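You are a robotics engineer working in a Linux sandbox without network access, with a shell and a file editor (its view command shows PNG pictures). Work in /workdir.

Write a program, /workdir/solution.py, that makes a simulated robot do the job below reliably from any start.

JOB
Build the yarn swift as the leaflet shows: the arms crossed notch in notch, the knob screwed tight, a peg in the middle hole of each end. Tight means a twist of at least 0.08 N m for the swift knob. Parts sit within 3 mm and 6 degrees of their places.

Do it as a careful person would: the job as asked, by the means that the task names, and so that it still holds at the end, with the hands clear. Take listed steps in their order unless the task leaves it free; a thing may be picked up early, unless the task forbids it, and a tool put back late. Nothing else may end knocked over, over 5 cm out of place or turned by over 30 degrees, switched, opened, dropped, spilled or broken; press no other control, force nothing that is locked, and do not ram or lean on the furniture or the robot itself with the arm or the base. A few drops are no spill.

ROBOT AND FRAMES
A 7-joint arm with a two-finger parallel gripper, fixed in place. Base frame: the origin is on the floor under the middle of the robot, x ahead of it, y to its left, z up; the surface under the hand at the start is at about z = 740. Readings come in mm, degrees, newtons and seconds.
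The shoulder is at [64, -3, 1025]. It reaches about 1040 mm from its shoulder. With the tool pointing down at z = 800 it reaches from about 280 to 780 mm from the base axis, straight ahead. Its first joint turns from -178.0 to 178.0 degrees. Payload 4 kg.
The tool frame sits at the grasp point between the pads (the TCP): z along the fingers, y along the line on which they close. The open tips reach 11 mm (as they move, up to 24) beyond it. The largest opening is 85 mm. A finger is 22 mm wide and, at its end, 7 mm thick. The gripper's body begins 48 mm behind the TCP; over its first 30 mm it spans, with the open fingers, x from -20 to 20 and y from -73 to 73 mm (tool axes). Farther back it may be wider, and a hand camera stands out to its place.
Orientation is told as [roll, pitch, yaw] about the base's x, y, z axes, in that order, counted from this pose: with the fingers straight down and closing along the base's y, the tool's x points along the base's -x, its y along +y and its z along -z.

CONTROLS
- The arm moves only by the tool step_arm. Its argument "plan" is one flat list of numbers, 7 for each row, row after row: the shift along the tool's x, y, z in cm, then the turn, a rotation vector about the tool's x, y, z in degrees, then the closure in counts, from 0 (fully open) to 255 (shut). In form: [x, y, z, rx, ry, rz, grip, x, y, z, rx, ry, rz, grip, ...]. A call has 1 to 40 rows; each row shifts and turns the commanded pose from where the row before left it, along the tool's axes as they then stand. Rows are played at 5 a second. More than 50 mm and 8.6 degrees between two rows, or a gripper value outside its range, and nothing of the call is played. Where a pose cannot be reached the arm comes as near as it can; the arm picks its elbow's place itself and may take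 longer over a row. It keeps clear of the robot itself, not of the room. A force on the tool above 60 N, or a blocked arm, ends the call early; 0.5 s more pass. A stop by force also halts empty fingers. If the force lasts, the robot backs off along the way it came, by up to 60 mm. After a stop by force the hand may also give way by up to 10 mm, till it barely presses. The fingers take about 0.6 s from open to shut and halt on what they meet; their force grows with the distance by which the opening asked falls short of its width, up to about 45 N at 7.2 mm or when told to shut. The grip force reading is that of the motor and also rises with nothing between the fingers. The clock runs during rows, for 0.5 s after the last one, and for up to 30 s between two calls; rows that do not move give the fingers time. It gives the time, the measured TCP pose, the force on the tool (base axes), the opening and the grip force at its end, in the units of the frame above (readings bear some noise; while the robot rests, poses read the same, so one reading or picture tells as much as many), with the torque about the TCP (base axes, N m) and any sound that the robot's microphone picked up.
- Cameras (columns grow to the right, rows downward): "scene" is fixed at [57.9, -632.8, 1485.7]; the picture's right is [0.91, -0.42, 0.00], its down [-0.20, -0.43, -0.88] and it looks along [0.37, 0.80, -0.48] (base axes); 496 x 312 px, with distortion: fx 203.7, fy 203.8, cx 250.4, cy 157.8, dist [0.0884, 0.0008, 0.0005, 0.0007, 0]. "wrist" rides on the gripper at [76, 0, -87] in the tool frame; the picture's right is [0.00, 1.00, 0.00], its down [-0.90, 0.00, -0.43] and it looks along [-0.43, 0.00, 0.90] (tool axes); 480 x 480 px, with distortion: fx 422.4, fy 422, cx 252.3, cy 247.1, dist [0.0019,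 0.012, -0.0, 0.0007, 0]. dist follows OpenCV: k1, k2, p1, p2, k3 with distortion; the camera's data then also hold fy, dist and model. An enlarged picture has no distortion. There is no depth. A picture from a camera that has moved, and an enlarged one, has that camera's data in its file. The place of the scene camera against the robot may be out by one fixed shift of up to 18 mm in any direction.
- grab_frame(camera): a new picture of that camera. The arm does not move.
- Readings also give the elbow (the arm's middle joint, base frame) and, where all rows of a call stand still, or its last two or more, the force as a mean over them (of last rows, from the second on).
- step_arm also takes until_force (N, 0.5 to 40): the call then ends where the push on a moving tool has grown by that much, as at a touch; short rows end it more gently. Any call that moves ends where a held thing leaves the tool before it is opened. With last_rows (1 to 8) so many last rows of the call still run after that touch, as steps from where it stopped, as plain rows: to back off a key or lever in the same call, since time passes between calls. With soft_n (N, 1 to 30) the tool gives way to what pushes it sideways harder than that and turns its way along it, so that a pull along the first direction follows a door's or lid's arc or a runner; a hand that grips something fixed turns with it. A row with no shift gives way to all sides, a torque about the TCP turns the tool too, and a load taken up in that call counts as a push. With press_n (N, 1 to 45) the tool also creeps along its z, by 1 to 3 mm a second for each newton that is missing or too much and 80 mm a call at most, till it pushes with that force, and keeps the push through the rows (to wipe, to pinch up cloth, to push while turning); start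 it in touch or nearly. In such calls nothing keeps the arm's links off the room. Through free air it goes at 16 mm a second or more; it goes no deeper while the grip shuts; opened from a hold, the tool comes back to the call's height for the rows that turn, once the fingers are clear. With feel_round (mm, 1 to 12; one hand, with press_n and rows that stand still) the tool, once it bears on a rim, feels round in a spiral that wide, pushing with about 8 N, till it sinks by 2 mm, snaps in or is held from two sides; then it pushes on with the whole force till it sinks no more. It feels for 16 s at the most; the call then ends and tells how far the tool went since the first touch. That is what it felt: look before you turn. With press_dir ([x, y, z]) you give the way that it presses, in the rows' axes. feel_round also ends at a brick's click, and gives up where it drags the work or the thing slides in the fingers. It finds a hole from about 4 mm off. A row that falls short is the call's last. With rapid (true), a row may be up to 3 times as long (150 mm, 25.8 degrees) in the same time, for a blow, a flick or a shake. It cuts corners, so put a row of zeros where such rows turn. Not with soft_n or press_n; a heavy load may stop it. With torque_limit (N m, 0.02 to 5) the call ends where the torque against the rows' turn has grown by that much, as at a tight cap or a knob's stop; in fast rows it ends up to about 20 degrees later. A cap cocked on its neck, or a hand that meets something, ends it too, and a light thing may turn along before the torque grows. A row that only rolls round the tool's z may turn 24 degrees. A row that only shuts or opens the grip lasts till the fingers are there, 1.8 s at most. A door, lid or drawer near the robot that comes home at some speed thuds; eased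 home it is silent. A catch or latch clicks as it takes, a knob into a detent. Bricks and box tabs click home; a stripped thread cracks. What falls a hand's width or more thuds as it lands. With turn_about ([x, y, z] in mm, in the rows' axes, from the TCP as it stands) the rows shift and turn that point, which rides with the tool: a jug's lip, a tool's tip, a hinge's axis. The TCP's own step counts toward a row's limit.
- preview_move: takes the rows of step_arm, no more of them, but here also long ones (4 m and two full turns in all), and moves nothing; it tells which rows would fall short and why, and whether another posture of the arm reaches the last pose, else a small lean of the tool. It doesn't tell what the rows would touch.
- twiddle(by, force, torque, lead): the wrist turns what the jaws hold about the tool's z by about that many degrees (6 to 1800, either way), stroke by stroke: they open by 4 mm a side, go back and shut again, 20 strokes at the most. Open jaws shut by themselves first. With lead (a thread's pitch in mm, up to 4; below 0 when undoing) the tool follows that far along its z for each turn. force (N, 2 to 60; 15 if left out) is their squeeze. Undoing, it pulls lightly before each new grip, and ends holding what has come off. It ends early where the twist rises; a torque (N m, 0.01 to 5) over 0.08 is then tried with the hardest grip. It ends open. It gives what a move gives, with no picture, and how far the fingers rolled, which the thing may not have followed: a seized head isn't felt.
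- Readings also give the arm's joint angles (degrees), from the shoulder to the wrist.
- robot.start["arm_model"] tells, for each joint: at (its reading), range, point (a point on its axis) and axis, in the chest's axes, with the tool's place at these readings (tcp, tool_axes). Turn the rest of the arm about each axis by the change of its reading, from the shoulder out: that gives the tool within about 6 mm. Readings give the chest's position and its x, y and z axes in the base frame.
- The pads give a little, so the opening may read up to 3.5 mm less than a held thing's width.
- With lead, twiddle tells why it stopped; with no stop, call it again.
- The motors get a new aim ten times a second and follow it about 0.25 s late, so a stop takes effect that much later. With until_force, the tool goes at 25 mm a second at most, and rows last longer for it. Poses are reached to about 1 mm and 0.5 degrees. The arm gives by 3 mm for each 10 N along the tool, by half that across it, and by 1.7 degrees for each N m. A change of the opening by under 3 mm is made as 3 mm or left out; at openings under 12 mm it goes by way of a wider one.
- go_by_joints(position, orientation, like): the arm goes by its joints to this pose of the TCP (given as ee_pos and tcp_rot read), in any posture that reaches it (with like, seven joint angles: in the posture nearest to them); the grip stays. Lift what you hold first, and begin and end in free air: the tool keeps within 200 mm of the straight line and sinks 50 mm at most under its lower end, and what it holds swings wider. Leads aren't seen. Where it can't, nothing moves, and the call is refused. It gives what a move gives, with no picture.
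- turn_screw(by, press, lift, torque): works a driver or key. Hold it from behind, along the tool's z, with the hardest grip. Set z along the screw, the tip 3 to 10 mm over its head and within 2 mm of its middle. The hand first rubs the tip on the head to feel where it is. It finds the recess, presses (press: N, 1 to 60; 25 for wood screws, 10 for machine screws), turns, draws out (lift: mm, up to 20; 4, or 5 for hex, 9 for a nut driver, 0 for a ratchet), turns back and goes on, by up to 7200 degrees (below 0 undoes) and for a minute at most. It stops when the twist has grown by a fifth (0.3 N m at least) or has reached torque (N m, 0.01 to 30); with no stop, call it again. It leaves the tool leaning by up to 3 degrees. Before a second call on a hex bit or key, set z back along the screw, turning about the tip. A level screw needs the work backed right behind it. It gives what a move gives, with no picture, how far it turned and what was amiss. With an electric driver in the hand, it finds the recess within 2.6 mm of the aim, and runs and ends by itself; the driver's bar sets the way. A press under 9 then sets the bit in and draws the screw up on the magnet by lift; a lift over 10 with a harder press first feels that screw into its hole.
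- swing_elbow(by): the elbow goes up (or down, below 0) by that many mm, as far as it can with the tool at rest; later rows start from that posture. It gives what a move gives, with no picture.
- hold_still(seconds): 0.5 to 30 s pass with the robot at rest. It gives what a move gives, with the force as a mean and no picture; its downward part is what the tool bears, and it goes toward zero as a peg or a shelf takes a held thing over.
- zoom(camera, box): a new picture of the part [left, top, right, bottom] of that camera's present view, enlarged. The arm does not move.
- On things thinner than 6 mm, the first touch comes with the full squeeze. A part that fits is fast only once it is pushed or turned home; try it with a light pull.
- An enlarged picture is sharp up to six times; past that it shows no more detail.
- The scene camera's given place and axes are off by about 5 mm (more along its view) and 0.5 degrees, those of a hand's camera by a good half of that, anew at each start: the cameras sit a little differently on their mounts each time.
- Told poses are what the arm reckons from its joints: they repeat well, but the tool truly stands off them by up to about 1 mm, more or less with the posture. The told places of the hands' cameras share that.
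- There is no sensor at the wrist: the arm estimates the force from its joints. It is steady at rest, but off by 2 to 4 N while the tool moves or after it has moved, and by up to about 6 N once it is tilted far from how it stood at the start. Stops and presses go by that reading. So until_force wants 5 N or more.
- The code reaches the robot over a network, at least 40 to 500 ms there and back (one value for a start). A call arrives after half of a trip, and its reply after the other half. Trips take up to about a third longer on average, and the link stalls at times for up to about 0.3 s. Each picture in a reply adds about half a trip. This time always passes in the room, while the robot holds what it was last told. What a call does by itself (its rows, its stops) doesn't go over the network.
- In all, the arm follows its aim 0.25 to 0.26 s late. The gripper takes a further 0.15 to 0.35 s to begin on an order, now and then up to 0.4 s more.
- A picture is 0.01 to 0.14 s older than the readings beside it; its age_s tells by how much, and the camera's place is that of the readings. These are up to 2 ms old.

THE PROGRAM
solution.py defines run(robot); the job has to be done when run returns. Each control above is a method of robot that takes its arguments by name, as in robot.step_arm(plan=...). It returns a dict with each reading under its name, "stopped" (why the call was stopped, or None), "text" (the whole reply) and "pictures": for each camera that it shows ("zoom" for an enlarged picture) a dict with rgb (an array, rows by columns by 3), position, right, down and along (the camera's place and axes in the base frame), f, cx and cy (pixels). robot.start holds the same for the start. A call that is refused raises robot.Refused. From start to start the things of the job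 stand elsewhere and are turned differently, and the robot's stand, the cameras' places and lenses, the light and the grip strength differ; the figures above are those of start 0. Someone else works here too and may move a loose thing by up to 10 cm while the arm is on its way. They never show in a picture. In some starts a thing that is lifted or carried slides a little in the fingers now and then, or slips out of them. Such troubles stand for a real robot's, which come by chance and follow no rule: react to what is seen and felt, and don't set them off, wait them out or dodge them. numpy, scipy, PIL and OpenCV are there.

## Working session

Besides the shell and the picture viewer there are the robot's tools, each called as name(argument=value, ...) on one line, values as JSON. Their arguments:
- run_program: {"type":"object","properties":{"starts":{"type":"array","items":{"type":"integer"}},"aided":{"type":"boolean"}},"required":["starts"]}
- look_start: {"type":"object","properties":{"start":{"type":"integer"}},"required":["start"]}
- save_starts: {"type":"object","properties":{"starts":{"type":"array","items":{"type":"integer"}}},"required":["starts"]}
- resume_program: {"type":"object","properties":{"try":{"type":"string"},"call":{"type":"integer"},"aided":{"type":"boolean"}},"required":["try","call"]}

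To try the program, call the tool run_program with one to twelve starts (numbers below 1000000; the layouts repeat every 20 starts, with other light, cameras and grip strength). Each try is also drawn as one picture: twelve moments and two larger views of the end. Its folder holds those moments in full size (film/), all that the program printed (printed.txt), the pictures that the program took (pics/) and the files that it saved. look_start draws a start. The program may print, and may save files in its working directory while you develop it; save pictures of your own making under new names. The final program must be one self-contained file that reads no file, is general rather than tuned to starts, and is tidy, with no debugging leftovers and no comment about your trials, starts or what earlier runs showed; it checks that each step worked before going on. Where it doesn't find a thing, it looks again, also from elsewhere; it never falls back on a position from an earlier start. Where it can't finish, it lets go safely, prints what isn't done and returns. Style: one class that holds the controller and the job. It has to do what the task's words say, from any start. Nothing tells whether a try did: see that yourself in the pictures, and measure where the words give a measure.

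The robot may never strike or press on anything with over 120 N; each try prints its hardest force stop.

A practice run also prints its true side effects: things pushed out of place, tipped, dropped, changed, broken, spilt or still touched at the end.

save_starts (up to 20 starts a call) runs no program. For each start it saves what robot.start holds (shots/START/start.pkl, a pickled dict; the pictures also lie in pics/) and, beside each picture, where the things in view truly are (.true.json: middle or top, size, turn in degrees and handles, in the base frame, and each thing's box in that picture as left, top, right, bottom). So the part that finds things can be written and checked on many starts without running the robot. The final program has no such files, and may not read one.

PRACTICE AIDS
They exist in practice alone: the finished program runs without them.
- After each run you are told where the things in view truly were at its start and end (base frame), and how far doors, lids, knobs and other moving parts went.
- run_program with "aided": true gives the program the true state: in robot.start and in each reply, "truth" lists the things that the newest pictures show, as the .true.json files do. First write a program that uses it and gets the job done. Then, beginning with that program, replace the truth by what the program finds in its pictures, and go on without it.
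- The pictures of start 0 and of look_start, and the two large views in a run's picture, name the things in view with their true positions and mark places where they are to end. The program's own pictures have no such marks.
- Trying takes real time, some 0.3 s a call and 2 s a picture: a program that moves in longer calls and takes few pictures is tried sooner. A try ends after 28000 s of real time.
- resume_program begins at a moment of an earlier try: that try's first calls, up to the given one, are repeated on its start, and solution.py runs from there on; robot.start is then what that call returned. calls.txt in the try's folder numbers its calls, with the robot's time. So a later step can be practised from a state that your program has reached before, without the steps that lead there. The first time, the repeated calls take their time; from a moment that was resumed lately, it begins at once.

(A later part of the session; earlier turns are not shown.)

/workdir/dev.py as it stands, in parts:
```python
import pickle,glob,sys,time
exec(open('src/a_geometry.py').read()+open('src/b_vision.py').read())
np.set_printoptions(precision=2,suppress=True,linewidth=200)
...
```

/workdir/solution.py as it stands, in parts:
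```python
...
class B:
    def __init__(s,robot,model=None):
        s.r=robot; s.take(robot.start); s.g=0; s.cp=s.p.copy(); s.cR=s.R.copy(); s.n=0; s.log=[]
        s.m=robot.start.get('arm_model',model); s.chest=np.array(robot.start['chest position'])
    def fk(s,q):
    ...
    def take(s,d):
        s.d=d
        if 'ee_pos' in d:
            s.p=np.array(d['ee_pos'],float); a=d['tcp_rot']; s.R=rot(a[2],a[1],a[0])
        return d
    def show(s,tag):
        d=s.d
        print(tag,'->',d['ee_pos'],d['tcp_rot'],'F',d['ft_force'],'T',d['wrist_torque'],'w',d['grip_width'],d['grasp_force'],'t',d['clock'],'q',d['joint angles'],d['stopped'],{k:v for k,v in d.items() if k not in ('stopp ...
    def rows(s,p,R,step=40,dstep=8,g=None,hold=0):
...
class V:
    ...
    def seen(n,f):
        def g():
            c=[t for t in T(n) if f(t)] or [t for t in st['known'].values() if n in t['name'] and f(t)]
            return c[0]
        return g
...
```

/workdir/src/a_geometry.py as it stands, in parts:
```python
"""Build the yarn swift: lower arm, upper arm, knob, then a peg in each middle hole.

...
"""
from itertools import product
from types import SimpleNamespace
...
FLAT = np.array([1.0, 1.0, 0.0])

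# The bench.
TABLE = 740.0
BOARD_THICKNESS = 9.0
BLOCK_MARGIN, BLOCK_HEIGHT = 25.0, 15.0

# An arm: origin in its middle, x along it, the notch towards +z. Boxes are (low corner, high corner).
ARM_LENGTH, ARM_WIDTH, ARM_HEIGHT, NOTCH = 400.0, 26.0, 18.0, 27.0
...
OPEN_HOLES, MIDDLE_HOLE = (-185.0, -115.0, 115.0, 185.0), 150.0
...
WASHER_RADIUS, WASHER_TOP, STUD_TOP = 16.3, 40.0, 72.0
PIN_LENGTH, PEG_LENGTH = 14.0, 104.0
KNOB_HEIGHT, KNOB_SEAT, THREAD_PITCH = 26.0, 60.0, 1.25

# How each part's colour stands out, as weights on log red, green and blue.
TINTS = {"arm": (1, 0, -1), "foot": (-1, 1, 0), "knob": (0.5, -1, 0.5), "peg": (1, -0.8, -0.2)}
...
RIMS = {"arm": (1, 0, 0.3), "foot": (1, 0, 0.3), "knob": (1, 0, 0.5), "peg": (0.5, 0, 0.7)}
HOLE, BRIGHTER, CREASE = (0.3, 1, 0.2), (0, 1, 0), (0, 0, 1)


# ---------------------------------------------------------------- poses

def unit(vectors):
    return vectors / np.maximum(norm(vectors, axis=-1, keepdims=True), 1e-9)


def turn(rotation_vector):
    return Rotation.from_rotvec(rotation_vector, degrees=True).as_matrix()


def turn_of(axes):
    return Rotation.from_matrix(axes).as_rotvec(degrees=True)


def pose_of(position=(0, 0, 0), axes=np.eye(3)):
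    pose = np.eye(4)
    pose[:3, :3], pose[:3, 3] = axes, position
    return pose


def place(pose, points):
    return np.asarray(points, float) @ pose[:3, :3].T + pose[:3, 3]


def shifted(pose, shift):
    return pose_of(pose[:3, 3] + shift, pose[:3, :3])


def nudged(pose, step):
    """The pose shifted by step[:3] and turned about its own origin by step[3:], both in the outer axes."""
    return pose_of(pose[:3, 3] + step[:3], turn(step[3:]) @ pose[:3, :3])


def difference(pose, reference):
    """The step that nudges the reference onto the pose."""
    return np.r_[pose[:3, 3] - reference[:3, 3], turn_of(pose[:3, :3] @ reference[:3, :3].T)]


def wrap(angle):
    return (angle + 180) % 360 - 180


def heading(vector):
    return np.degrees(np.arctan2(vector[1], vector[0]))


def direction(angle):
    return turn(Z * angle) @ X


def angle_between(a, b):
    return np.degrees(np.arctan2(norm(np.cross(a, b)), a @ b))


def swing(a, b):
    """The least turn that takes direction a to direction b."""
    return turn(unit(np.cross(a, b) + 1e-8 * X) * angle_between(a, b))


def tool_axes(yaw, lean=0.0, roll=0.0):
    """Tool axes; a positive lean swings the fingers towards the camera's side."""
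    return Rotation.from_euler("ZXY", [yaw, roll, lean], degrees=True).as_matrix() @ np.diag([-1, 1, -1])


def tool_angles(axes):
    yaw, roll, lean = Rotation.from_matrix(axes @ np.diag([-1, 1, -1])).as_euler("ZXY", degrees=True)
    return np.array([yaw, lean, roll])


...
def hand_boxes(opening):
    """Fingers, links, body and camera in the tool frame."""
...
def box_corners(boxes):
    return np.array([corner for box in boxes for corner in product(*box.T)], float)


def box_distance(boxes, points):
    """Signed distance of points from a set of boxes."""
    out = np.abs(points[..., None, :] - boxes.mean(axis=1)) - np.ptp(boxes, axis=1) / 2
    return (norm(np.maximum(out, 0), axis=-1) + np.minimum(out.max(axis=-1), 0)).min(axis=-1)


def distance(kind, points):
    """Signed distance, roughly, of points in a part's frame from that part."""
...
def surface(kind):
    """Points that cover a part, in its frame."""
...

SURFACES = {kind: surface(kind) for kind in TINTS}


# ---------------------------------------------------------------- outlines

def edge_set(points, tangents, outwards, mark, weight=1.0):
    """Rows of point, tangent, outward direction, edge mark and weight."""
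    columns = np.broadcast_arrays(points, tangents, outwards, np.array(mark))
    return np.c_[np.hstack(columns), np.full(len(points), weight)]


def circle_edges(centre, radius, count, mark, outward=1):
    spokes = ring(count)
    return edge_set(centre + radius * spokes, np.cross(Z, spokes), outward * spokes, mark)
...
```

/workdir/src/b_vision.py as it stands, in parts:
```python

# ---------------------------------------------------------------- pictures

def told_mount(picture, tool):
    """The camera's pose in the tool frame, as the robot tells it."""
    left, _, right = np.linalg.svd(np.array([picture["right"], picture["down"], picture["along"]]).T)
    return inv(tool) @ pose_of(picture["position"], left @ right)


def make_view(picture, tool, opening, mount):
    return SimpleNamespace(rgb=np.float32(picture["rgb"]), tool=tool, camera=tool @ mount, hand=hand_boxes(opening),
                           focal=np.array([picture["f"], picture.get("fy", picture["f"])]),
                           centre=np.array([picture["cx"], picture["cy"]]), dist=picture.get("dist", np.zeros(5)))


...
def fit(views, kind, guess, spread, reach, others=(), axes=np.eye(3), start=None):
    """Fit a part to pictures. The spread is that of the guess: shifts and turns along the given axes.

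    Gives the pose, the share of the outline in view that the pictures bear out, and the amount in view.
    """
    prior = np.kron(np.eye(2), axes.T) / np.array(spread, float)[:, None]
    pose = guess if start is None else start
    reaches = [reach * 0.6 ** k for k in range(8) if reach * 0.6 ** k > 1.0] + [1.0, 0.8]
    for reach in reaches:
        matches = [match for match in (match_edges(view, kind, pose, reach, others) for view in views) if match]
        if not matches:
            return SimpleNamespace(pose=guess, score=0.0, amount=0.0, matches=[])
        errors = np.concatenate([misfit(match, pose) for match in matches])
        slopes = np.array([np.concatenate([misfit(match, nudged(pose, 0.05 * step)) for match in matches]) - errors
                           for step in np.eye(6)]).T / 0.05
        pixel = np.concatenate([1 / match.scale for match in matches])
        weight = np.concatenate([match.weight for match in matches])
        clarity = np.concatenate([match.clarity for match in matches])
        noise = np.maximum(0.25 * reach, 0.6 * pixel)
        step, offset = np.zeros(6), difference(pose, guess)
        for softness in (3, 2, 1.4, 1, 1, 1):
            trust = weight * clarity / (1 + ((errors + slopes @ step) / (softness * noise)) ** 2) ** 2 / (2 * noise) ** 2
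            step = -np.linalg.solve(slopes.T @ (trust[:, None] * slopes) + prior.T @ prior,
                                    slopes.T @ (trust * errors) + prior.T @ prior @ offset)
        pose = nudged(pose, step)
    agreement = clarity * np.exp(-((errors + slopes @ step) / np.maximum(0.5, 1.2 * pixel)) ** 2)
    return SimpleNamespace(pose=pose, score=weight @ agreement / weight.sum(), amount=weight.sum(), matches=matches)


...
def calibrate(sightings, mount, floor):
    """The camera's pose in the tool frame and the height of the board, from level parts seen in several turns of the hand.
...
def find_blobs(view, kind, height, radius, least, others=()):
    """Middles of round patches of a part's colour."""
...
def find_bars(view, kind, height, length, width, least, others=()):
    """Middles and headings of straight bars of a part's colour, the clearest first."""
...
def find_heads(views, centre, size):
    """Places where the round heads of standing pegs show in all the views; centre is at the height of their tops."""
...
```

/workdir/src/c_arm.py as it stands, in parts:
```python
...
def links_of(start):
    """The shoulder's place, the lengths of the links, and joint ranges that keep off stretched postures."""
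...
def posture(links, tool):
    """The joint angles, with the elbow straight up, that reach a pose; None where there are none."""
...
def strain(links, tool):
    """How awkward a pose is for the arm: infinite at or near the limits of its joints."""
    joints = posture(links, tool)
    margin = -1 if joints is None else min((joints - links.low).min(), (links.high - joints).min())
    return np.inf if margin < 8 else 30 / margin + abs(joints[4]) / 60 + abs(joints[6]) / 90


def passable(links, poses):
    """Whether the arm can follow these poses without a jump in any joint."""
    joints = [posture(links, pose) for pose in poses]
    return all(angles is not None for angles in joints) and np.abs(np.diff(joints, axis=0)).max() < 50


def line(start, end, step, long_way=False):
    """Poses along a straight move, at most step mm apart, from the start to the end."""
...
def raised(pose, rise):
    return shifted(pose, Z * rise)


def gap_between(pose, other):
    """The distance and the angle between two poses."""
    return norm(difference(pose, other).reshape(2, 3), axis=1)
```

```bash
cd /workdir && python - <<'E'
s=open('src/a_geometry.py').read()
s=s.replace('''# The bench.
TABLE = 740.0
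BOARD_THICKNESS = 9.0
BLOCK_MARGIN, BLOCK_HEIGHT = 25.0, 15.0
''','''# The bench. The board's frame lies under the foot, with x along the arms and y towards the leaflet.
TABLE, BOARD_THICKNESS = 740.0, 9.0
BOARD_EDGES = np.array([[-340.0, -205.0], [340.0, 135.0]])
BLOCK_SIZE, BLOCK_HEIGHT, PEG_SPACINGS = np.array([110.0, 120.0]), 15.0, (60.0, 70.0)
LEAFLET_DISTANCE, LEAFLET_SLOPE = 212.0, 0.27
''')
s=s.replace('''# How each part's colour''','''ARMS = ("lower arm", "upper arm")
PEGS = ("first peg", "second peg", "third peg", "fourth peg")
HOLES = [(arm, end) for arm in ARMS[::-1] for end in (1, -1)]

# The opening with which the hand comes down on a part, and the height along a turned part at which it grips.
OPENINGS = {"arm": 48.0, "knob": 50.0, "peg": 38.0}
GRIP_HEIGHTS = {"knob": 13.0, "peg": 66.0}
WIDE_OPEN, HOVER = 85.0, 70.0
KNOB_TORQUE = 0.18

# How each part's colour''')
s=s.replace('''def pose_of(position''','''def kind_of(name):
    return name.split()[-1]


def pose_of(position''',1)
s=s.replace('''SURFACES = {kind: surface(kind) for kind in TINTS}
''','''SURFACES = {kind: surface(kind) for kind in TINTS}
MIDDLES = {kind: (points.min(axis=0) + points.max(axis=0)) / 2 * Z for kind, points in SURFACES.items()}


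def resting(kind, axes, point):
    """A part in this turn, with its middle over a point and its lowest place at the point's height."""
    depth = ((SURFACES[kind] - MIDDLES[kind]) @ axes[2]).min()
    return pose_of(point - Z * depth - axes @ MIDDLES[kind], axes)


def tilt_of(pose):
    return angle_between(pose[:3, 2], Z)
''')
open('src/a_geometry.py','w').write(s)
E
cat > src/d_job.py <<'E'


# ---------------------------------------------------------------- ways to hold and to lay parts

def arm_grasps(pose):
    """Tool poses across an arm, beside its notch, with the camera over the bore."""
    across = min(pose[:3, 1], pose[:3, 2], key=lambda axis: abs(axis[2]))
    for (rank, (offset, lean)), side in product(enumerate(((32, 0), (50, 0), (40, 20), (70, 0), (45, -20))), (1, -1)):
        x = side * pose[:3, 0]
        z = np.cross(x, across) * -np.sign(np.cross(x, across)[2])
        y = np.cross(z, x)
        yield 3 * rank, pose_of(pose[:3, 3] - offset * x - 17 * z, turn(y * lean) @ np.c_[x, y, z])


def turned_grasps(kind, pose, leans):
    """Tool poses that close squarely on a turned part's axis."""
    axis, point = pose[:3, 2], place(pose, Z * GRIP_HEIGHTS[kind])
    yaws = range(0, 360, 15) if abs(axis[2]) > 0.95 else (heading(axis), heading(-axis))
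    offsets = [(0, 0, 0)] if axis[2] > 0.95 else [(4, 0, -17)]
    for (rank, lean), yaw, offset in product(enumerate(leans), yaws, offsets):
        axes = tool_axes(yaw, lean)
        axes = swing(axes[:, 1], axes[:, 1] - axes[:, 1] @ axis * axis) @ axes
        yield 2 * rank, pose_of(point + axes @ offset, axes)


def spun(pose, axis, step=15):
    return [nudged(pose, np.r_[0, 0, 0, axis * angle]) for angle in range(0, 360, step)]


def onto_axis(pose, target):
    """A turned part's pose moved by the least turn onto that of a target."""
    return pose_of(target[:3, 3], swing(pose[:3, 2], target[:3, 2]) @ pose[:3, :3])


class SwiftBuilder:
    """Drives the robot and builds the swift. A RuntimeError is a mishap to look into and then try again."""

    def __init__(self, robot):
        self.robot = robot
        self.links = links_of(robot.start)
        self.parts, self.home = {}, {}
        self.held = self.in_hand = self.board = self.block = None
        self.floor = TABLE + BOARD_THICKNESS
        self.asked = WIDE_OPEN
        self.calibrated = self.tight = False
        self.note(robot.start)
        self.mount = told_mount(robot.start["pictures"]["wrist"], self.tool)

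    # ------------------------------------------------------------ moving

    def note(self, reply):
        """Take in the readings of a call, and tell why it stopped."""
        axes = Rotation.from_euler("xyz", reply["tcp_rot"], degrees=True).as_matrix() @ tool_axes(0)
        self.tool, self.force, self.opening = pose_of(reply["ee_pos"], axes), reply["ft_force"], reply["grip_width"]
        if self.held:
            self.parts[self.held] = self.tool @ self.in_hand
            if self.opening < 8:
                name, self.held = self.held, None
                raise RuntimeError(f"the {name} slipped out of the fingers")
        return reply.get("stopped")

    def follow(self, poses, **options):
        """Play the steps between these poses, and come to rest."""
        closure = 255 * (1 - self.asked / WIDE_OPEN)
        steps = [inv(before) @ after for before, after in zip(poses, poses[1:] + poses[-1:])]
        rows = [[*step[:3, 3] / 10, *turn_of(step[:3, :3]), round(closure)] for step in steps]
        for first in range(0, len(rows), 40):
            stopped = self.note(self.robot.step_arm(plan=np.ravel(rows[first:first + 40]).tolist(), **options))
            if stopped:
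                return stopped
        return None

    def move(self, goal, step=20, **options):
        return self.follow(line(self.tool, goal, step), **options)

    def set_opening(self, opening):
        self.asked = opening
        self.follow([self.tool])

    def settle(self, goal, rises=()):
        """Come down on a pose by way of these heights over it, taking out the servo's error at each."""
        for rise in (*rises, 0):
            self.move(raised(goal, rise), 8)
        for _ in range(5):
            if (gap_between(self.tool, goal) < (0.3, 0.2)).all():
                break
            self.move(goal)

    def feel_to(self, goal, step=5, limit=8):
        """Move gently to a pose; False where something is in the way."""
        before, last = self.force, self.tool
        for attempt in range(6):
            if not self.move(goal, step, until_force=limit):
                return gap_between(self.tool, goal)[0] < 4
            if norm(np.subtract(self.force, before)) > limit or attempt and gap_between(self.tool, last)[0] < 1:
                break
            last = self.tool
        return gap_between(self.tool, goal)[0] < 1

    def route(self, start, goal):
        """The lowest clear way: straight up, across, and straight down."""
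        step = 16 if self.held else 30
        lowest = min(start[2, 3], goal[2, 3])
        for height, long_way in product(np.arange(lowest, max(lowest + 1, TABLE + 360), 12), (False, True)):
            above = [raised(pose, max(0, height - pose[2, 3])) for pose in (start, goal)]
            legs = line(start, above[0], step), line(*above, step, long_way), line(above[1], goal, step)
            poses = sum(legs, [])
            if passable(self.links, poses) and all(self.free(pose) for pose in legs[1][:1] + legs[1][::-1]):
                return poses
        return None

    def travel(self, goal):
        poses = self.route(self.tool, goal)
        if not poses:
            legs = [self.route(self.tool, self.hub()), self.route(self.hub(), goal)]
            if not all(legs):
                raise RuntimeError("there is no clear way")
            poses = legs[0] + legs[1]
        stopped = self.follow(poses)
        if stopped or (gap_between(self.tool, goal) > (6, 3)).any():
            raise RuntimeError(f"the hand did not arrive: {stopped or 'out of reach'}")

    def hub(self):
        """A high pose in the middle of the work, with room to turn."""
        outward = unit(((self.tool if self.board is None else self.board)[:3, 3] - self.links.shoulder) * FLAT)
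        return pose_of(self.links.shoulder * FLAT + 470 * outward + Z * (TABLE + 330), tool_axes(heading(-outward), 15))

    def unwind(self):
        """Rise, and go by the joints to the hub with the elbow straight up."""
        self.move(raised(self.tool, max(0, TABLE + 240 - self.tool[2, 3])))
        goal = self.hub()
        angles = Rotation.from_matrix(goal[:3, :3] @ tool_axes(0)).as_euler("xyz", degrees=True)
        try:
            self.note(self.robot.go_by_joints(position=goal[:3, 3].tolist(), orientation=angles.tolist(),
                                              like=posture(self.links, goal).tolist()))
        except self.robot.Refused:
            self.move(goal)

    # ------------------------------------------------------------ room to move

    def ground(self, points):
        """The height of the table, the board or the pegs' block under points."""
        if self.board is None:
            return np.full(np.shape(points)[:-1], self.floor)
        local = place(inv(self.board), points)[..., :2]
        heights = np.where(((local > BOARD_EDGES[0] - 4) & (local < BOARD_EDGES[1] + 4)).all(axis=-1), self.floor, TABLE)
        if self.block is not None:
            heights = heights + BLOCK_HEIGHT * (np.abs(local - self.block) < BLOCK_SIZE / 2 + 2).all(axis=-1)
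        return heights

    def room(self, tool, opening, skip=None, load=None):
        """How far the hand, with a part in it, is from the other parts and the leaflet, and how high over the ground."""
        boxes = hand_boxes(opening)
        corners = place(tool, box_corners(boxes))
        if load is not None:
            corners = np.r_[corners, place(tool @ load, SURFACES[kind_of(skip)])]
        gaps = [100.0]
        if self.board is not None:
            behind = place(inv(self.board), corners)[:, 1]
            gaps.append((LEAFLET_DISTANCE + LEAFLET_SLOPE * (corners[:, 2] - TABLE) - behind).min())
        for kind, pose in self.others(skip):
            points = place(pose, SURFACES[kind])
            points = points[points[:, 2] > corners[:, 2].min() - 40]
            gaps.append(box_distance(boxes, place(inv(tool), points)).min(initial=100))
            if load is not None:
                gaps.append(distance(kind_of(skip), place(inv(tool @ load), points)).min(initial=100))
        return min(gaps), (corners[:, 2] - self.ground(corners)).min()

    def free(self, tool):
        """Whether the hand as it is may pass through this pose."""
        gap, height = self.room(tool, self.opening, self.held, self.in_hand if self.held else None)
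        return gap > 12 and height > 25

    def accessible(self, tool, kind, margin, skip=None):
        """Whether the open hand can come straight down to this pose."""
        rooms = (self.room(raised(tool, rise), OPENINGS[kind], skip) for rise in (0, 20, 45, HOVER))
        return (np.isfinite(strain(self.links, raised(tool, HOVER)))
                and all(gap > margin and height > 1.5 for gap, height in rooms))

    # ------------------------------------------------------------ seeing

    def others(self, name):
        return [(kind_of(other), pose) for other, pose in self.parts.items() if other != name]

    def look(self):
        return make_view(self.robot.grab_frame(camera="wrist")["pictures"]["wrist"], self.tool, self.opening, self.mount)

    def viewpoint(self, target, span, aside=0, lean=25):
        """A pose that has a point in the middle of the picture, as near to the wish as the arm and the room allow."""
        outward = heading(self.links.shoulder - target)
        changes = product((0, 25, -25, 50, -50, 80, -80, 120, -120), (0, 12, -12, 24, -25, 36), (0, 60, 120))
        for more_aside, more_lean, farther in sorted(changes, key=lambda change: np.abs(change) @ (1, 2, 1)):
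            axes = tool_axes(outward + aside + more_aside, lean + more_lean)
            sight = axes @ self.mount[:3, 2]
            tool = pose_of(target - (span + farther) * sight - axes @ self.mount[:3, 3], axes)
            if np.isfinite(strain(self.links, tool)) and (np.array(self.room(tool, self.opening)) > (25, 50)).all():
                return tool
        return None

    def looks(self, *wishes):
        """Pictures from those of the wished viewpoints that can be reached."""
        for wish in wishes:
            tool = self.viewpoint(*wish)
            if tool is not None:
                self.travel(tool)
                yield self.look()

    def refit(self, name, views, spread, reach):
        """Correct a part's pose from pictures; False where they do not show it there."""
        found = fit(views, kind_of(name), self.parts[name], spread, reach, self.others(name))
        if found.score > GOOD_FIT and found.amount > 12:
            self.parts[name] = found.pose
            return True
        return False

    def still_there(self, name, view):
        """Follow small moves of a part that rests on something."""
        return self.refit(name, [view], (3, 3, 0.3, 0.2, 0.2, 2 if name in ARMS else 0.01), 4)

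    def check_hold(self, view):
        """Measure how the held part sits in the fingers, where it may have slid."""
        kind, axes, others = kind_of(self.held), self.tool[:3, :3], self.others(self.held)
        found = fit([view], kind, self.tool @ self.in_hand, (2, 0.6, 2, 0.6, 2, 0.6), 2.5, others, axes)
        if found.score < GOOD_FIT + 0.1:
            guesses = [self.tool @ pose_of((x, 0, z), turn(Y * angle)) @ self.in_hand
                       for angle, (x, z) in product((0, 8, -8, 18, -18), ((0, 0), (-4, 8), (8, 0), (-8, 0)))]
            slid = [fit([view], kind, guess, (6, 0.6, 6, 0.6, 8, 0.6), 6, others, axes) for guess in guesses]
            found = max([found] + [other for other in slid if other.amount > 0.5 * found.amount],
                        key=lambda other: other.score)
        if found.score < GOOD_FIT - 0.1:
            raise RuntimeError(f"the {self.held} does not show in the fingers as it should")
        self.parts[self.held], self.in_hand = found.pose, inv(self.tool) @ found.pose

    # ------------------------------------------------------------ finding

    def guesses(self, kind, view, point, turns):
        """Poses, on the ground in these turns, of a part whose middle shows at a point."""
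        sight = (point - view.camera[:3, 3]) / (point[2] - view.camera[2, 3])
        poses = [resting(kind, axes, point * FLAT + Z * self.ground(point)) for axes in turns]
        return [shifted(pose, sight * FLAT * (place(pose, MIDDLES[kind])[2] - point[2])) for pose in poses]

    def sightings(self, name, view):
        """For each thing in a picture that may be this part, the poses that it may have."""
        kind, others = kind_of(name), self.others(name)
        if kind == "foot":
            return [self.guesses(kind, view, point, [np.eye(3)])
                    for point in find_blobs(view, kind, self.floor + 10, 65, 0.08)]
        if kind == "knob":
            turns = [np.eye(3), turn(X * 180)] + [turn(Z * angle) @ turn(Y * 90) for angle in range(0, 360, 45)]
            return [self.guesses(kind, view, point, turns)
                    for point in find_blobs(view, kind, self.floor + 15, 15, 0.15, others)]
        if kind == "peg":
            return [self.guesses(kind, view, middle, [turn(Z * way) @ turn(Y * tilt) for way, tilt in
                                                      product((angle, angle + 180), (90, 65, 115))])
                    for middle, angle in find_bars(view, kind, self.floor + 9, PEG_LENGTH - 10, 16, 0.08, others)]
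        return [[pose for along in (0, 25, -25, 50, -50, 75, -75) for pose in self.guesses(
                    kind, view, middle + along * direction(angle), [turn(Z * angle) @ turn(X * roll) for roll in (0, 180)])]
                for middle, angle in find_bars(view, kind, self.floor + 15, ARM_LENGTH, ARM_WIDTH, 0.08, others)]

    def rough_fits(self, name, views, guesses):
        """Fits from each guess, the best first, without those that land on a known part."""
        kind = kind_of(name)
        spread = (15, 15, 3, 1, 1, 0.01) if kind == "foot" else (15, 15, 6, 8, 8, 12)
        fits = [fit(views, kind, guess, spread, 14 if kind != "knob" else 8, self.others(name)) for guess in guesses]
        return sorted((found for found in fits if found.amount > 20 and all(
            norm(place(found.pose, MIDDLES[kind]) - place(pose, MIDDLES[kind])) > 12 or abs(
                found.pose[:3, 0] @ pose[:3, 0]) < 0.9 and kind == "arm"
            for other, pose in self.others(name) if other == kind)), key=lambda found: -found.score)

    def at_rest(self, kind, pose):
        """The pose set exactly level and down on the ground, where it nearly is."""
        middle, axis = place(pose, MIDDLES[kind]), pose[:3, 2]
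        level = swing(axis, Z * np.sign(axis[2]) if abs(axis[2]) > 0.7 else axis * FLAT) @ pose[:3, :3]
        snapped = resting(kind, level, middle * FLAT + Z * self.ground(middle))
        return snapped if (gap_between(snapped, pose) < (3, 8 if kind == "knob" else 1.5)).all() else pose

    def confirm(self, name, guesses):
        """Look closely from two sides, and take the guess that the pictures bear out."""
        kind = kind_of(name)
        middle, span = place(guesses[0], MIDDLES[kind]), 330 if kind in ("arm", "foot") else 210
        views = list(self.looks((middle, span, 0, 25), (middle, span, 60, 0)))
        fits = self.rough_fits(name, views, guesses)
        if not fits or fits[0].score < GOOD_FIT:
            return False
        self.parts[name] = self.at_rest(kind, fits[0].pose)
        return True

    def sweep(self, near=None):
        """Pictures of the whole bench, beginning near a point: from above, then from the side."""
        if self.board is None:
            ahead = heading(self.tool[:3, 3] - self.links.shoulder)
            targets = [self.links.shoulder * FLAT + 560 * direction(ahead + aside) + Z * self.floor
                       for aside in (0, 30, -30, 60, -60)]
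        else:
            targets = list(place(self.board, [(x, y, 0) for y in (-70, 90) for x in (0, 170, -170, 330, -330)]))
        if near is not None:
            targets = [near * FLAT + Z * self.floor] + sorted(targets, key=lambda target: norm(target - near))
        for span, aside, lean in ((460, 0, 25), (340, 80, 5)):
            yield from self.looks(*[(target, span, aside, lean) for target in targets])

    def find(self, name, near=None, views=()):
        """Find a part in pictures at hand, or else where it last was, or else anywhere on the bench."""
        last = self.parts.pop(name, None)
        if last is not None:
            near = place(last, MIDDLES[kind_of(name)])
        for view in chain(views, self.sweep(near)):
            groups = [self.rough_fits(name, [view], guesses) for guesses in
                      self.sightings(name, view) + ([] if last is None else [[last]])]
            for fits in sorted(filter(None, groups), key=lambda fits: -fits[0].score):
                if fits[0].score > FAIR_FIT and self.confirm(name, [found.pose for found in fits[:10]]):
                    return
        raise LookupError(f"the {name} is nowhere to be seen")

    def find_pegs(self):
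        """Find the pegs that stand in their block, and the board's direction from their pattern."""
        for view in self.sweep(place(self.board, X * BOARD_EDGES[0, 0] * 0.8)):
            for centre in find_blobs(view, "peg", self.floor + BLOCK_HEIGHT, 60, 0.1, self.others(None)):
                top = centre * FLAT + Z * (self.floor + 1 + PEG_LENGTH)
                views = list(self.looks((top, 190, 0, 25), (top, 190, 70, 15)))
                fits = [fit(views, "peg", pose_of(head - Z * PEG_LENGTH), (3, 3, 0.3, 0.1, 0.1, 0.01), 3)
                        for head in find_heads(views, top, 200)] if views else []
                fits = sorted((found for found in fits if found.score > GOOD_FIT), key=lambda found: -found.score)
                if len(fits) >= 3:
                    self.parts.update(zip(PEGS, [found.pose for found in fits]))
                    places = [found.pose[:3, 3] for found in fits[:4]]
                    errors = [wrap(4 * (heading(b - a) - heading(self.board[:3, 0]))) / 4
                              for a, b in combinations(places, 2) if np.abs(norm(b - a) - PEG_SPACINGS).min() < 3]
                    self.board = nudged(self.board, np.r_[0, 0, 0, Z * np.median(errors or [0])])
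                    local = place(inv(self.board), places)[:, :2]
                    self.block = (local.min(axis=0) + local.max(axis=0)) / 2
                    return
        raise LookupError("the pegs are nowhere to be seen")

    def calibrate_camera(self):
        """Find how the camera sits on the hand, from the foot and the arms seen in several turns of it."""
        target = (self.parts["foot"][:3, 3] + self.parts["upper arm"][:3, 3]) / 2
        views = list(self.looks((target, 330, 0, 25), (target, 290, 80, 0), (target, 230, 0, 12), (target, 290, -80, 0)))
        for reach in (8, 3, 2):
            sightings = []
            for name in ("foot", *ARMS):
                axes = self.parts[name][:3, :3]
                level = swing(axes[:, 2], Z * np.sign(axes[2, 2])) @ axes
                self.parts[name] = resting(kind_of(name), level, self.parts[name][:3, 3] * FLAT + Z * self.floor)
                spread = (reach, reach, 0.5, 0.05, 0.05, 2 if name in ARMS else 0.01)
                fits = [fit([view], kind_of(name), self.parts[name], spread, reach, self.others(name)) for view in views]
                sightings += [(name, self.parts[name], found.matches[0]) for found in fits if found.score > FAIR_FIT]
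            if len(sightings) < 6:
                raise RuntimeError("too little was seen to calibrate the camera")
            self.mount, self.floor = calibrate(sightings, self.mount, self.floor)
            for view in views:
                view.camera = view.tool @ self.mount
            for name in ("foot", *ARMS):
                self.refit(name, views, (4, 4, 1, 0.05, 0.05, 1 if name in ARMS else 0.01), reach)
        self.calibrated = True

    def survey(self):
        """Find all the parts and calibrate the camera."""
        self.parts.clear()
        self.find("foot")
        foot = self.parts["foot"][:3, 3] * FLAT + Z * self.floor
        self.board = pose_of(foot, turn(Z * (heading(foot - self.links.shoulder) - 90)))
        for name in ARMS:
            self.find(name, place(self.board, -70 * Y))
        self.parts.update(zip(ARMS, sorted((self.parts[name] for name in ARMS), key=tilt_of)))
        self.calibrate_camera()
        along = self.parts["upper arm"][:3, 0]
        self.board = pose_of(self.parts["foot"][:3, 3], turn(Z * heading(along * np.sign(along @ self.board[:3, 0]))))
        self.find_pegs()
        self.find("knob", place(self.board, X * BOARD_EDGES[1, 0] * 0.75))
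        self.home = dict(self.parts)

    def look_round(self):
        """Check that every part is where it is thought to be, and find those that are not."""
        self.set_opening(WIDE_OPEN)
        targets = place(self.board, [(-170, 0, 40), (0, 0, 40), (170, 0, 40)])
        views = list(self.looks(*[(target, 370) for target in targets]))
        astray = [name for name in self.parts if not self.refit(name, views, (2, 2, 1, 1, 1, 2), 3)]
        last = {name: self.parts.pop(name) for name in astray}
        for name in astray:
            self.parts[name] = last[name]
            try:
                self.find(name)
            except LookupError as trouble:
                print(f"Lost: {trouble}.")

    # ------------------------------------------------------------ handling

    def grasps(self, name, leans=None):
        """The grasps that the arm can reach, the easiest first, raised till the fingertips clear the ground."""
        kind, pose = kind_of(name), self.parts[name]
        if leans is None:
            leans = (-28, -15, 0, -40, 15, 30) if tilt_of(pose) > 18 else (25, 35, 15, 45, 55)
        tips = box_corners(hand_boxes(10 if kind == "peg" else 26)[[0, 4]])
        bottom = place(pose, SURFACES[kind])[:, 2].min()
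        ranked = []
        for cost, tool in arm_grasps(pose) if kind == "arm" else turned_grasps(kind, pose, leans):
            corners = place(tool, tips)
            tool = raised(tool, max(0, (np.maximum(self.ground(corners), bottom) + 2.5 - corners[:, 2]).max()))
            ranked.append((cost + strain(self.links, tool), tool))
        return [tool for cost, tool in sorted(ranked, key=lambda entry: entry[0]) if np.isfinite(cost)]

    def delivery(self, name, tool, goals, margins=(8, 3)):
        """Of a part's goals, the one that is easiest to reach when it is held from this pose of the tool."""
        in_hand = inv(tool) @ self.parts[name]
        costs = [strain(self.links, goal @ inv(in_hand)) for goal in goals]
        for margin, index in product(margins, np.argsort(costs)):
            end = goals[index] @ inv(in_hand)
            upright = end[2, 2] < 0.05 and end[2, 0] > -0.7
            if np.isfinite(costs[index]) and upright and self.accessible(end, kind_of(name), margin, name):
                return goals[index]
        return None

    def plan(self, name, goals, leans=None):
        """A grasp from which a part can be taken to one of its goals, which are a function of the grasp."""
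        pose = self.parts[name]
        for margin, tool in product((7, 3), self.grasps(name, leans)):
            if self.accessible(tool, kind_of(name), margin) and self.delivery(name, tool, goals(tool), [margin]) is not None:
                lifts = (self.room(raised(tool, rise), OPENINGS[kind_of(name)], name, inv(tool) @ pose) for rise in (15, 35))
                if all(gap > -1 for gap, _ in lifts):
                    return tool
        return None

    def grasp(self, name, goals, leans=None):
        """Shut the fingers on a part, following it if it is moved meanwhile; False where no grasp will do."""
        kind = kind_of(name)
        for _ in range(5):
            tool = self.plan(name, goals, leans)
            if tool is None:
                return False
            in_hand = inv(tool) @ self.parts[name]
            self.set_opening(OPENINGS[kind])
            self.travel(raised(tool, HOVER))
            if self.still_there(name, self.look()):
                goal = self.parts[name] @ inv(in_hand)
                if self.feel_to(raised(goal, 6)) and self.still_there(name, self.look()):
                    self.settle(self.parts[name] @ inv(in_hand), (3,))
                    self.set_opening(0)
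                    if self.opening > 12:
                        self.held, self.in_hand = name, inv(self.tool) @ self.parts[name]
                        return True
                    self.set_opening(OPENINGS[kind])
                self.move(raised(self.tool, tool[2, 3] + HOVER - self.tool[2, 3]))
            self.set_opening(WIDE_OPEN)
            self.find(name)
        raise RuntimeError(f"the {name} could not be gripped")

    def lift(self):
        if not self.feel_to(raised(self.tool, 25), limit=14):
            raise RuntimeError(f"the {self.held} is caught")
        self.check_hold(self.look())

    def release(self):
        """Open the fingers, a little at first, rise clear, and see how the part has settled."""
        name, self.held = self.held, None
        self.set_opening(self.opening + 5)
        self.set_opening(OPENINGS[kind_of(name)])
        self.move(raised(self.tool, HOVER))
        return self.refit(name, [self.look()], (1.5, 1.5, 1, 1, 1, 1.5), 3)

    def free_spots(self, name, axes):
        """Poses for a part on the board, clear of the other parts and of the cross to be."""
        spots = [(x, y, 0) for y in (-70, 80, -120) for x in (105, -105, 150, -150)]
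        if name in ARMS:
            spots = [(x, y, 0) for y in (-170, -115, -145) for x in (0, 60, -30)]
        poses = [resting(kind_of(name), axes, spot * FLAT + Z * (self.floor + 0.5)) for spot in place(self.board, spots)]
        return [pose for pose in poses if all(
            distance(kind_of(name), place(inv(pose) @ other, SURFACES[kind] * 1.0)).min() > 12
            for kind, other in self.others(name))]

    def parkings(self, name, tool):
        """Goals on the board that bring a part upright, or as near to it as one grasp can."""
        pose = self.parts[name]
        if name in ARMS:
            level = turn(Z * wrap(2 * (heading(self.board[:3, 0]) - heading(pose[:3, 0]))) / 2) @ pose[:3, :3]
            return self.free_spots(name, level)
        tilt = tilt_of(pose)
        axes = (swing(pose[:3, 2], Z) if tilt < 120 and name == "knob" else turn(tool[:3, 1] * 90)) @ pose[:3, :3]
        return [nudged(shifted(spot, (middle - turn(Z * angle) @ middle)), np.r_[0, 0, 0, Z * angle])
                for spot in self.free_spots(name, axes) for middle in [axes @ MIDDLES[kind_of(name)]]
                for angle in range(0, 360, 30)]

    def put_down(self):
        """Set the held part down on a free spot of the board."""
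        goal = self.delivery(self.held, self.tool, self.parkings(self.held, self.tool))
        if goal is None:
            raise RuntimeError(f"there is no place for the {self.held}")
        self.travel(raised(goal @ inv(self.in_hand), 35))
        self.check_hold(self.look())
        goal = self.delivery(self.held, self.tool, sorted(
            self.parkings(self.held, self.tool), key=lambda other: gap_between(other, goal).sum())[:1], [0])
        self.feel_to(raised(self.tool, -30) if goal is None else goal @ inv(self.in_hand), 3, 6)
        name = self.held
        self.parts[name] = self.at_rest(kind_of(name), self.parts[name])
        if not self.release():
            self.find(name)
        self.parts[name] = self.at_rest(kind_of(name), self.parts[name])

    def park(self, name):
        if not self.grasp(name, lambda tool: self.parkings(name, tool)):
            raise RuntimeError(f"the {name} cannot be reached")
        self.lift()
        self.put_down()

    # ------------------------------------------------------------ the job

    def seat(self, name):
        """Where an arm or the knob belongs."""
        foot = self.parts["foot"][:3, 3] * FLAT + Z * self.floor
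        if name == "knob":
            return pose_of(foot + Z * KNOB_SEAT)
        if name == "lower arm":
            return pose_of(foot + Z * (WASHER_TOP + ARM_HEIGHT / 2), self.board[:3, :3])
        return pose_of(foot + Z * (WASHER_TOP + ARM_HEIGHT / 2), self.parts["lower arm"][:3, :3] @ turn(Z * 90) @ turn(X * 180))

    def seated(self, name):
        if not {name, "foot", "lower arm"} <= self.parts.keys():
            return False
        pose, seat = self.parts[name], self.seat(name)
        crossed = name != "upper arm" or abs(pose[:3, 0] @ seat[:3, 1]) < 0.1
        return norm(pose[:3, 3] - seat[:3, 3]) < 3 and angle_between(pose[:3, 2], seat[:3, 2]) < 6 and crossed

    def hole(self, arm, end):
        """Where a peg belongs in a middle hole."""
        pose = self.parts[arm]
        up = pose[:3, 2] * np.sign(pose[2, 2])
        return pose_of(place(pose, X * end * MIDDLE_HOLE) + up * (ARM_HEIGHT / 2 - PIN_LENGTH), swing(Z, up))

    def peg_in(self, arm, end):
        hole = self.hole(arm, end)
        return next((name for name in PEGS if name in self.parts and norm(self.parts[name][:3, 3] - hole[:3, 3]) < 4
                     and angle_between(self.parts[name][:3, 2], hole[:3, 2]) < 6), None)

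    def make_way(self):
        """Move the knob aside if the cross would cover it."""
        reach = np.abs(place(inv(self.seat("lower arm")), self.parts["knob"][:3, 3])[:2])
        if reach.min() < 55 and reach.max() < ARM_LENGTH / 2 + 50:
            self.park("knob")

    def sight_stud(self):
        """Measure the held part and the stud, with whatever is on it, from just beside it."""
        view = self.look()
        self.check_hold(view)
        for name in ("foot", *[arm for arm in ARMS if arm != self.held and self.seated(arm)]):
            spread = (2, 2, 0.1, 0.05, 0.05, 0.01) if name == "foot" else (1, 1, 0.2, 0.5, 0.5, 3)
            if not self.refit(name, [view], spread, 4):
                raise RuntimeError(f"the {name} is not where it was")

    def fit_arm(self, name):
        def goals(_):
            return spun(self.seat(name), Z, 180)

        if not self.grasp(name, goals):
            raise RuntimeError(f"the {name} cannot be reached")
        self.lift()
        chosen = self.delivery(name, self.tool, goals(None))
        if chosen is None:
            raise RuntimeError(f"the {name} cannot be brought to the stud")

        def seating():
            return min(goals(None), key=lambda goal: gap_between(goal, chosen)[1]) @ inv(self.in_hand)

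        rise = STUD_TOP - WASHER_TOP
        for _ in range(3):
            beside = seating()[:3, 1] * FLAT * 45
            self.travel(shifted(seating(), Z * (rise + 20) + beside * np.sign(beside @ (self.tool - seating())[:3, 3])))
            self.sight_stud()
            self.travel(raised(seating(), rise + 16))
            self.settle(raised(seating(), rise + 3), (9, 5, 2))
            if self.feel_to(raised(seating(), rise - 8), 2) and self.feel_to(raised(seating(), 14), 4):
                self.settle(raised(seating(), 11))
                if self.feel_to(raised(seating(), 0.5), 2) or self.tool[2, 3] < seating()[2, 3] + 2.5:
                    if not (self.release() and self.seated(name)):
                        raise RuntimeError(f"the {name} does not sit on the stud")
                    return
            self.move(raised(self.tool, seating()[2, 3] + rise + 20 - self.tool[2, 3]), 5)
        raise RuntimeError(f"the {name} does not go on the stud")

    def stud_axis(self):
        """The knob's seat, centred by the bore of the upper arm and by the foot."""
        seat = self.seat("knob")
        return shifted(seat, (self.parts["upper arm"][:3, 3] - seat[:3, 3]) * FLAT / 2)

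    def roll(self, angle, **options):
        return self.follow([self.tool @ pose_of(axes=turn(Z * share * angle))
                            for share in np.linspace(0, 1, 2 + abs(angle) // 12)], **options)

    def start_thread(self):
        """Bring the held knob onto the stud, turn it back and then forward; False where its thread does not take."""
        yaw = heading(self.links.shoulder - self.stud_axis()[:3, 3]) + 30
        axes = tool_axes(yaw)

        def seating():
            return pose_of(self.stud_axis()[:3, 3] - axes @ self.in_hand[:3, 3], axes)

        rise = STUD_TOP - KNOB_SEAT
        self.travel(shifted(seating(), Z * (rise + 25) - 45 * axes[:, 0]))
        self.sight_stud()
        if angle_between(self.in_hand[:3, 2], -Z) > 2.5 or norm(self.in_hand[:2, 3]) > 1.5:
            return False
        self.travel(raised(seating(), rise + 16))
        self.settle(raised(seating(), rise + 2), (9, 5, 2))
        self.feel_to(raised(seating(), rise - 4), 1, 6)
        self.follow([self.tool] * 3, press_n=4)
        self.roll(-120, press_n=4)
        self.roll(280, press_n=4)
        if self.tool[2, 3] < seating()[2, 3] + rise - 3.5:
            return True
        self.move(raised(self.tool, 25), 5)
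        return False

    def tighten(self):
        """Screw the knob down till the twist rises, centring the hand on it between the turns."""
        self.held = None
        for _ in range(8):
            left = self.parts["knob"][2, 3] - self.seat("knob")[2, 3]
            stopped = self.note(self.robot.twiddle(by=float(np.clip(left / THREAD_PITCH * 360 + 180, 360, 720)), force=15,
                                                   torque=KNOB_TORQUE, lead=THREAD_PITCH))
            self.set_opening(OPENINGS["knob"])
            if not self.refit("knob", [self.look()], (0.3, 0.3, 3, 0.1, 0.1, 0.01), 3):
                break
            if stopped and "torque" in stopped and self.seated("knob"):
                self.tight = True
                break
            self.settle(pose_of(self.parts["knob"][:3, 3] + Z * KNOB_HEIGHT, tool_axes(tool_angles(self.tool[:3, :3])[0])))
        self.move(raised(self.tool, HOVER))
        if not self.tight:
            raise RuntimeError("the knob did not come tight")

    def fit_knob(self):
        def goals(_):
            return spun(onto_axis(self.parts["knob"], self.seat("knob")), Z, 90)

        for _ in range(6):
            on_stud = norm((self.parts["knob"] - self.seat("knob"))[:2, 3]) < 3
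            if tilt_of(self.parts["knob"]) > 5 or not self.grasp("knob", goals, [0]):
                self.park("knob")
                continue
            if not on_stud:
                self.lift()
            if on_stud or self.start_thread():
                return self.tighten()
            self.put_down()
        raise RuntimeError("the knob does not go on the stud")

    def fit_peg(self, arm, end):
        placed = [self.peg_in(*hole) for hole in HOLES]
        spare = sorted((name for name in PEGS if name in self.parts and name not in placed),
                       key=lambda name: (tilt_of(self.parts[name]) > 18, -place(inv(self.board), self.parts[name][:3, 3])[0]))
        for name in spare:
            def goals(_):
                hole = self.hole(arm, end)
                return spun(onto_axis(self.parts[name], hole), hole[:3, 2])

            if self.grasp(name, goals):
                break
        else:
            raise LookupError("no other peg can be reached")
        self.lift()
        chosen = self.delivery(name, self.tool, goals(None))
        if chosen is None:
            raise RuntimeError(f"the {name} cannot be brought to its hole")

        def seating(rise=0.0):
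            hole = self.hole(arm, end)
            upright = onto_axis(axes_wanted @ self.in_hand, hole)
            return shifted(upright @ inv(self.in_hand), hole[:3, 2] * rise)

        def measure(spread, reach):
            view = self.look()
            self.check_hold(view)
            return self.refit(arm, [view], spread, reach)

        axes_wanted = chosen @ inv(self.in_hand)
        for _ in range(3):
            self.travel(shifted(seating(PIN_LENGTH + 35), 35 * unit(-seating()[:3, 2] * FLAT)))
            if not measure((0.5, 0.5, 0.3, 2, 2, 3), 8):
                raise RuntimeError(f"the {arm} is not where it was")
            self.travel(seating(PIN_LENGTH + 16))
            self.settle(seating(PIN_LENGTH + 2), (9, 5, 2))
            if self.feel_to(seating(PIN_LENGTH - 6), 1.5, 6):
                self.settle(seating(0.3), (5, 3, 1.5))
                if not self.release() or self.peg_in(arm, end) != name:
                    raise RuntimeError(f"the {name} does not stand in its hole")
                return
            self.move(seating(PIN_LENGTH + 20), 5)
        raise RuntimeError(f"the {name} does not go into its hole")

    def undone(self):
        """What the job still lacks, by what was last seen."""
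        lacks = [f"the {name} is not on the stud" for name in ARMS if not self.seated(name)]
        if not (self.tight and self.seated("knob")):
            lacks.append("the knob is not tight")
        empty = sum(not (self.seated(arm) and self.peg_in(arm, end)) for arm, end in HOLES)
        return lacks + [f"{empty} of the pegs are not in their holes"] * (empty > 0)

    def build(self):
        """Take the leaflet's steps in their order, leaving out those that are done."""
        if not self.home:
            self.survey()
        for name in ("foot", *ARMS, "knob"):
            if name not in self.parts:
                self.find(name)
        if not self.seated("lower arm"):
            self.make_way()
        for name in ARMS:
            if not self.seated(name):
                self.fit_arm(name)
        if not (self.tight and self.seated("knob")):
            self.fit_knob()
        for hole in HOLES:
            if not self.peg_in(*hole):
                self.fit_peg(*hole)
        self.look_round()

    def let_go(self):
        """Set down whatever is held, and rise clear with the hand open."""
        try:
            if self.held:
                self.put_down()
        except (RuntimeError, LookupError):
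            if self.held:
                self.feel_to(raised(self.tool, -self.room(self.tool, self.opening, self.held, self.in_hand)[1]))
        self.held = None
        self.set_opening(max(self.opening, OPENINGS["peg"]))
        self.unwind()
        self.set_opening(WIDE_OPEN)

    def run(self):
        self.unwind()
        troubled = False
        for _ in range(12):
            try:
                if troubled:
                    self.let_go()
                    if self.home:
                        self.look_round()
                troubled = False
                self.build()
                if not self.undone():
                    break
            except (RuntimeError, self.robot.Refused) as trouble:
                print(f"Trying again, as {trouble}.")
                troubled = True
            except LookupError as trouble:
                print(f"Giving up, as {trouble}.")
                break
        self.let_go()
        lacks = self.undone()
        print("Not done: " + "; ".join(lacks) + "." if lacks else "The swift is built.")


def run(robot):
    SwiftBuilder(robot).run()
E
python - <<'E'
s=open('/workdir/src/a_geometry.py').read()
s=s.replace("from itertools import product","from itertools import chain, combinations, product")
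s=s.replace('''HOLE, BRIGHTER, CREASE = (0.3, 1, 0.2), (0, 1, 0), (0, 0, 1)
''','''HOLE, BRIGHTER, CREASE = (0.3, 1, 0.2), (0, 1, 0), (0, 0, 1)
# The share of its outline that a picture must bear out for a part to be taken as there, or as worth a closer look.
GOOD_FIT, FAIR_FIT = 0.58, 0.35
''')
open('/workdir/src/a_geometry.py','w').write(s)
s=open('/workdir/src/b_vision.py').read()
s=s.replace("np.maximum(0.5, 1.2 * pixel)","np.maximum(0.6, 1.6 * pixel)")
open('/workdir/src/b_vision.py','w').write(s)
E
cat > debug.py <<'E'


# ================================================================ development wrapper
import pickle as _pk, time as _tm, traceback as _tb
np.set_printoptions(precision=2, suppress=True, linewidth=220)
_out = open('log.txt', 'w'); _views = []; _st = {'depth': 0, 'clock': 0, 'truth': None, 'n': 0}
def _log(*a): print('%6.1f' % _st['clock'], ' ' * _st['depth'], *a, file=_out, flush=True)
def _fmt(x):
    if isinstance(x, np.ndarray) and x.shape == (4, 4): return '<%s|%s>' % (' '.join('%.1f' % v for v in x[:3, 3]), ' '.join('%.1f' % v for v in tool_angles(x[:3, :3])))
    if isinstance(x, (str, int, float, bool, np.bool_)) or x is None: return str(x)
    return '.'
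def _part(p): return '%s ax %s h %.1f' % (p[:3, 3], p[:3, 2] * 57.3, heading(p[:3, 0]))
def _truth(name, p):
    k = kind_of(name); m = place(p, MIDDLES[k])
    T = [t for t in _st['truth'] or [] if 'swift ' + k == t['name']]
    if not T: return ''
    t = min(T, key=lambda t: norm(m - t['centre']) + (5 * abs(t['tilt'] - tilt_of(p)) / 180))
    return 'err %s tilt %s yaw %s' % ((m - t['centre']).round(1), t['tilt'], t['yaw'])
def _wrap(n):
    f = getattr(SwiftBuilder, n)
    def g(self, *a, **k):
        _log(n, *[_fmt(x) for x in a]); _st['depth'] += 1
        try: r = f(self, *a, **k)
        except Exception as e:
            _st['depth'] -= 1
            if not getattr(e, '_seen', 0): _log('!!', n, repr(e), '' if isinstance(e, (RuntimeError,)) else _tb.format_exc()); e._seen = 1
            raise
        _st['depth'] -= 1
        if n in ('feel_to', 'settle'): _log('  =', r, difference(self.tool, a[0]), 'F', self.force)
        elif n == 'check_hold': _log('  in hand', self.in_hand[:3, 3], self.in_hand[:3, 2] * 57.3, 'sc %.2f' % _st['fit'].score, 'w', self.opening, _truth(self.held, self.parts[self.held]))
        elif n == 'calibrate_camera': _log('  mount', self.mount[:3, 3], self.floor)
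        elif n in ('confirm', 'refit'): _log('  =', r, 'sc %.2f n %.0f' % (_st['fit'].score, _st['fit'].amount), *([_part(self.parts[a[0]]), _truth(a[0], self.parts[a[0]])] if a[0] in self.parts else []))
        elif r is not None: _log('  =', _fmt(r))
        return r
    setattr(SwiftBuilder, n, g)
for _n in ('survey find confirm find_pegs calibrate_camera look_round grasp plan lift release put_down park fit_arm fit_knob fit_peg start_thread tighten '
           'travel feel_to settle check_hold refit unwind let_go').split() + globals().get('MORE', []):
    if hasattr(SwiftBuilder, _n): _wrap(_n)
_fit = fit
def fit(*a, **k):
    r = _fit(*a, **k); _st['fit'] = r; return r
_rough = SwiftBuilder.rough_fits
def _r(self, name, views, guesses):
    r = _rough(self, name, views, guesses)
    if r: _st['fit'] = r[0]; _log('rough', name, len(views), ' '.join('%.2f' % f.score for f in r[:4]), _part(r[0].pose))
    return r
SwiftBuilder.rough_fits = _r
_note = SwiftBuilder.note
def _n2(self, reply):
    _st['clock'] = reply.get('clock', 0); _st['truth'] = reply.get('truth') or _st['truth']
    if reply.get('stopped') or reply.get('heard'): _log('STOP', reply.get('stopped'), reply.get('heard'), reply['ee_pos'], reply['ft_force'], reply.get('fingers rolled', ''))
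    return _note(self, reply)
SwiftBuilder.note = _n2
def _look(self):
    d = self.robot.grab_frame(camera='wrist'); _st['truth'] = d.get('truth'); p = d['pictures']['wrist']
    _views.append(dict(picture=dict(p, rgb=cv2.imencode('.png', np.uint8(p['rgb']))[1]), tool=self.tool, opening=self.opening, mount=self.mount, parts=dict(self.parts), held=self.held,
                       in_hand=self.in_hand, truth=d.get('truth'), floor=self.floor, board=self.board, block=self.block, tight=self.tight, clock=_st['clock']))
    _log('LOOK', len(_views) - 1, _fmt(self.tool))
    return make_view(p, self.tool, self.opening, self.mount)
SwiftBuilder.look = _look
def run(robot):
    try:
        b = SwiftBuilder(robot)
        if 'HOOK' in globals(): HOOK(b)
        b.run()
    except Exception: _log(_tb.format_exc()); print('CRASH')
    finally:
        _pk.dump(dict(views=_views, model=robot.start['arm_model'], chest=robot.start['chest position']), open('views.pkl', 'wb')); _log('cpu', _tm.process_time())
E
cat > build.sh <<'E'
#!/bin/bash
# build.sh [final] | build.sh [hookfile]
cd /workdir
if [ "$1" = final ]; then cat src/[a-d]_*.py > solution.py; else cat src/[a-d]_*.py $1 debug.py > solution.py; fi
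python -m pyflakes solution.py 2>/dev/null | head; python -c "import solution"
E
chmod +x build.sh; ./build.sh
```

```text
(no output)
```

run_program(starts=[0], aided=true)

```text
start 0: the program ran to its end; ended at 2454 s after 1868 calls; force stops 0; side effects: none; picture: runs/020_start0/film.png
truly, at the start (base frame, mm): swift arm middle [501.0, 162.0, 758.0], turned -45.0 degrees; swift arm middle [542.0, 202.0, 758.0], turned -45.0 degrees; swift peg middle [402.0, 410.0, 802.0], turned -45.0 degrees; swift peg middle [360.0, 452.0, 802.0], turned -45.0 degrees; swift peg middle [452.0, 459.0, 802.0], turned -45.0 degrees; swift peg middle [409.0, 502.0, 802.0], turned -45.0 degrees; swift knob middle [800.0, 159.0, 762.0], turned -144.0 degrees; yarn swift project board middle [597.0, 258.0, 752.0], turned -45.0 degrees
truly, at the end (base frame, mm): swift arm middle [621.0, 282.0, 798.0], turned -45.0 degrees; swift arm middle [621.0, 282.0, 798.0], turned 45.0 degrees; swift peg middle [402.0, 410.0, 802.0], turned -45.0 degrees; swift peg middle [360.0, 452.0, 802.0], turned -45.0 degrees; swift peg middle [452.0, 459.0, 802.0], turned -45.0 degrees; swift peg middle [409.0, 502.0, 802.0], turned -45.0 degrees; yarn swift project board middle [597.0, 258.0, 752.0], turned -45.0 degrees; swift foot middle [621.0, 282.0, 785.0], turned -45.0 degrees
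Trying again, as the knob does not go on the stud.
Trying again, as the knob does not go on the stud.
Trying again, as the knob does not go on the stud.
Trying again, as the knob does not go on the stud.
Trying again, as the knob does not go on the stud.
Trying again, as the knob does not go on the stud.
Trying again, as the knob does not go on the stud.
Trying again, as the knob does not go on the stud.
Trying again, as the knob does not go on the stud.
Trying again, as the knob does not go on the stud.
Trying again, as the knob does not go on the stud.
Trying again, as the knob does not go on the stud.
Not done: the knob is not tight; 4 of the pegs are not in their holes.
```

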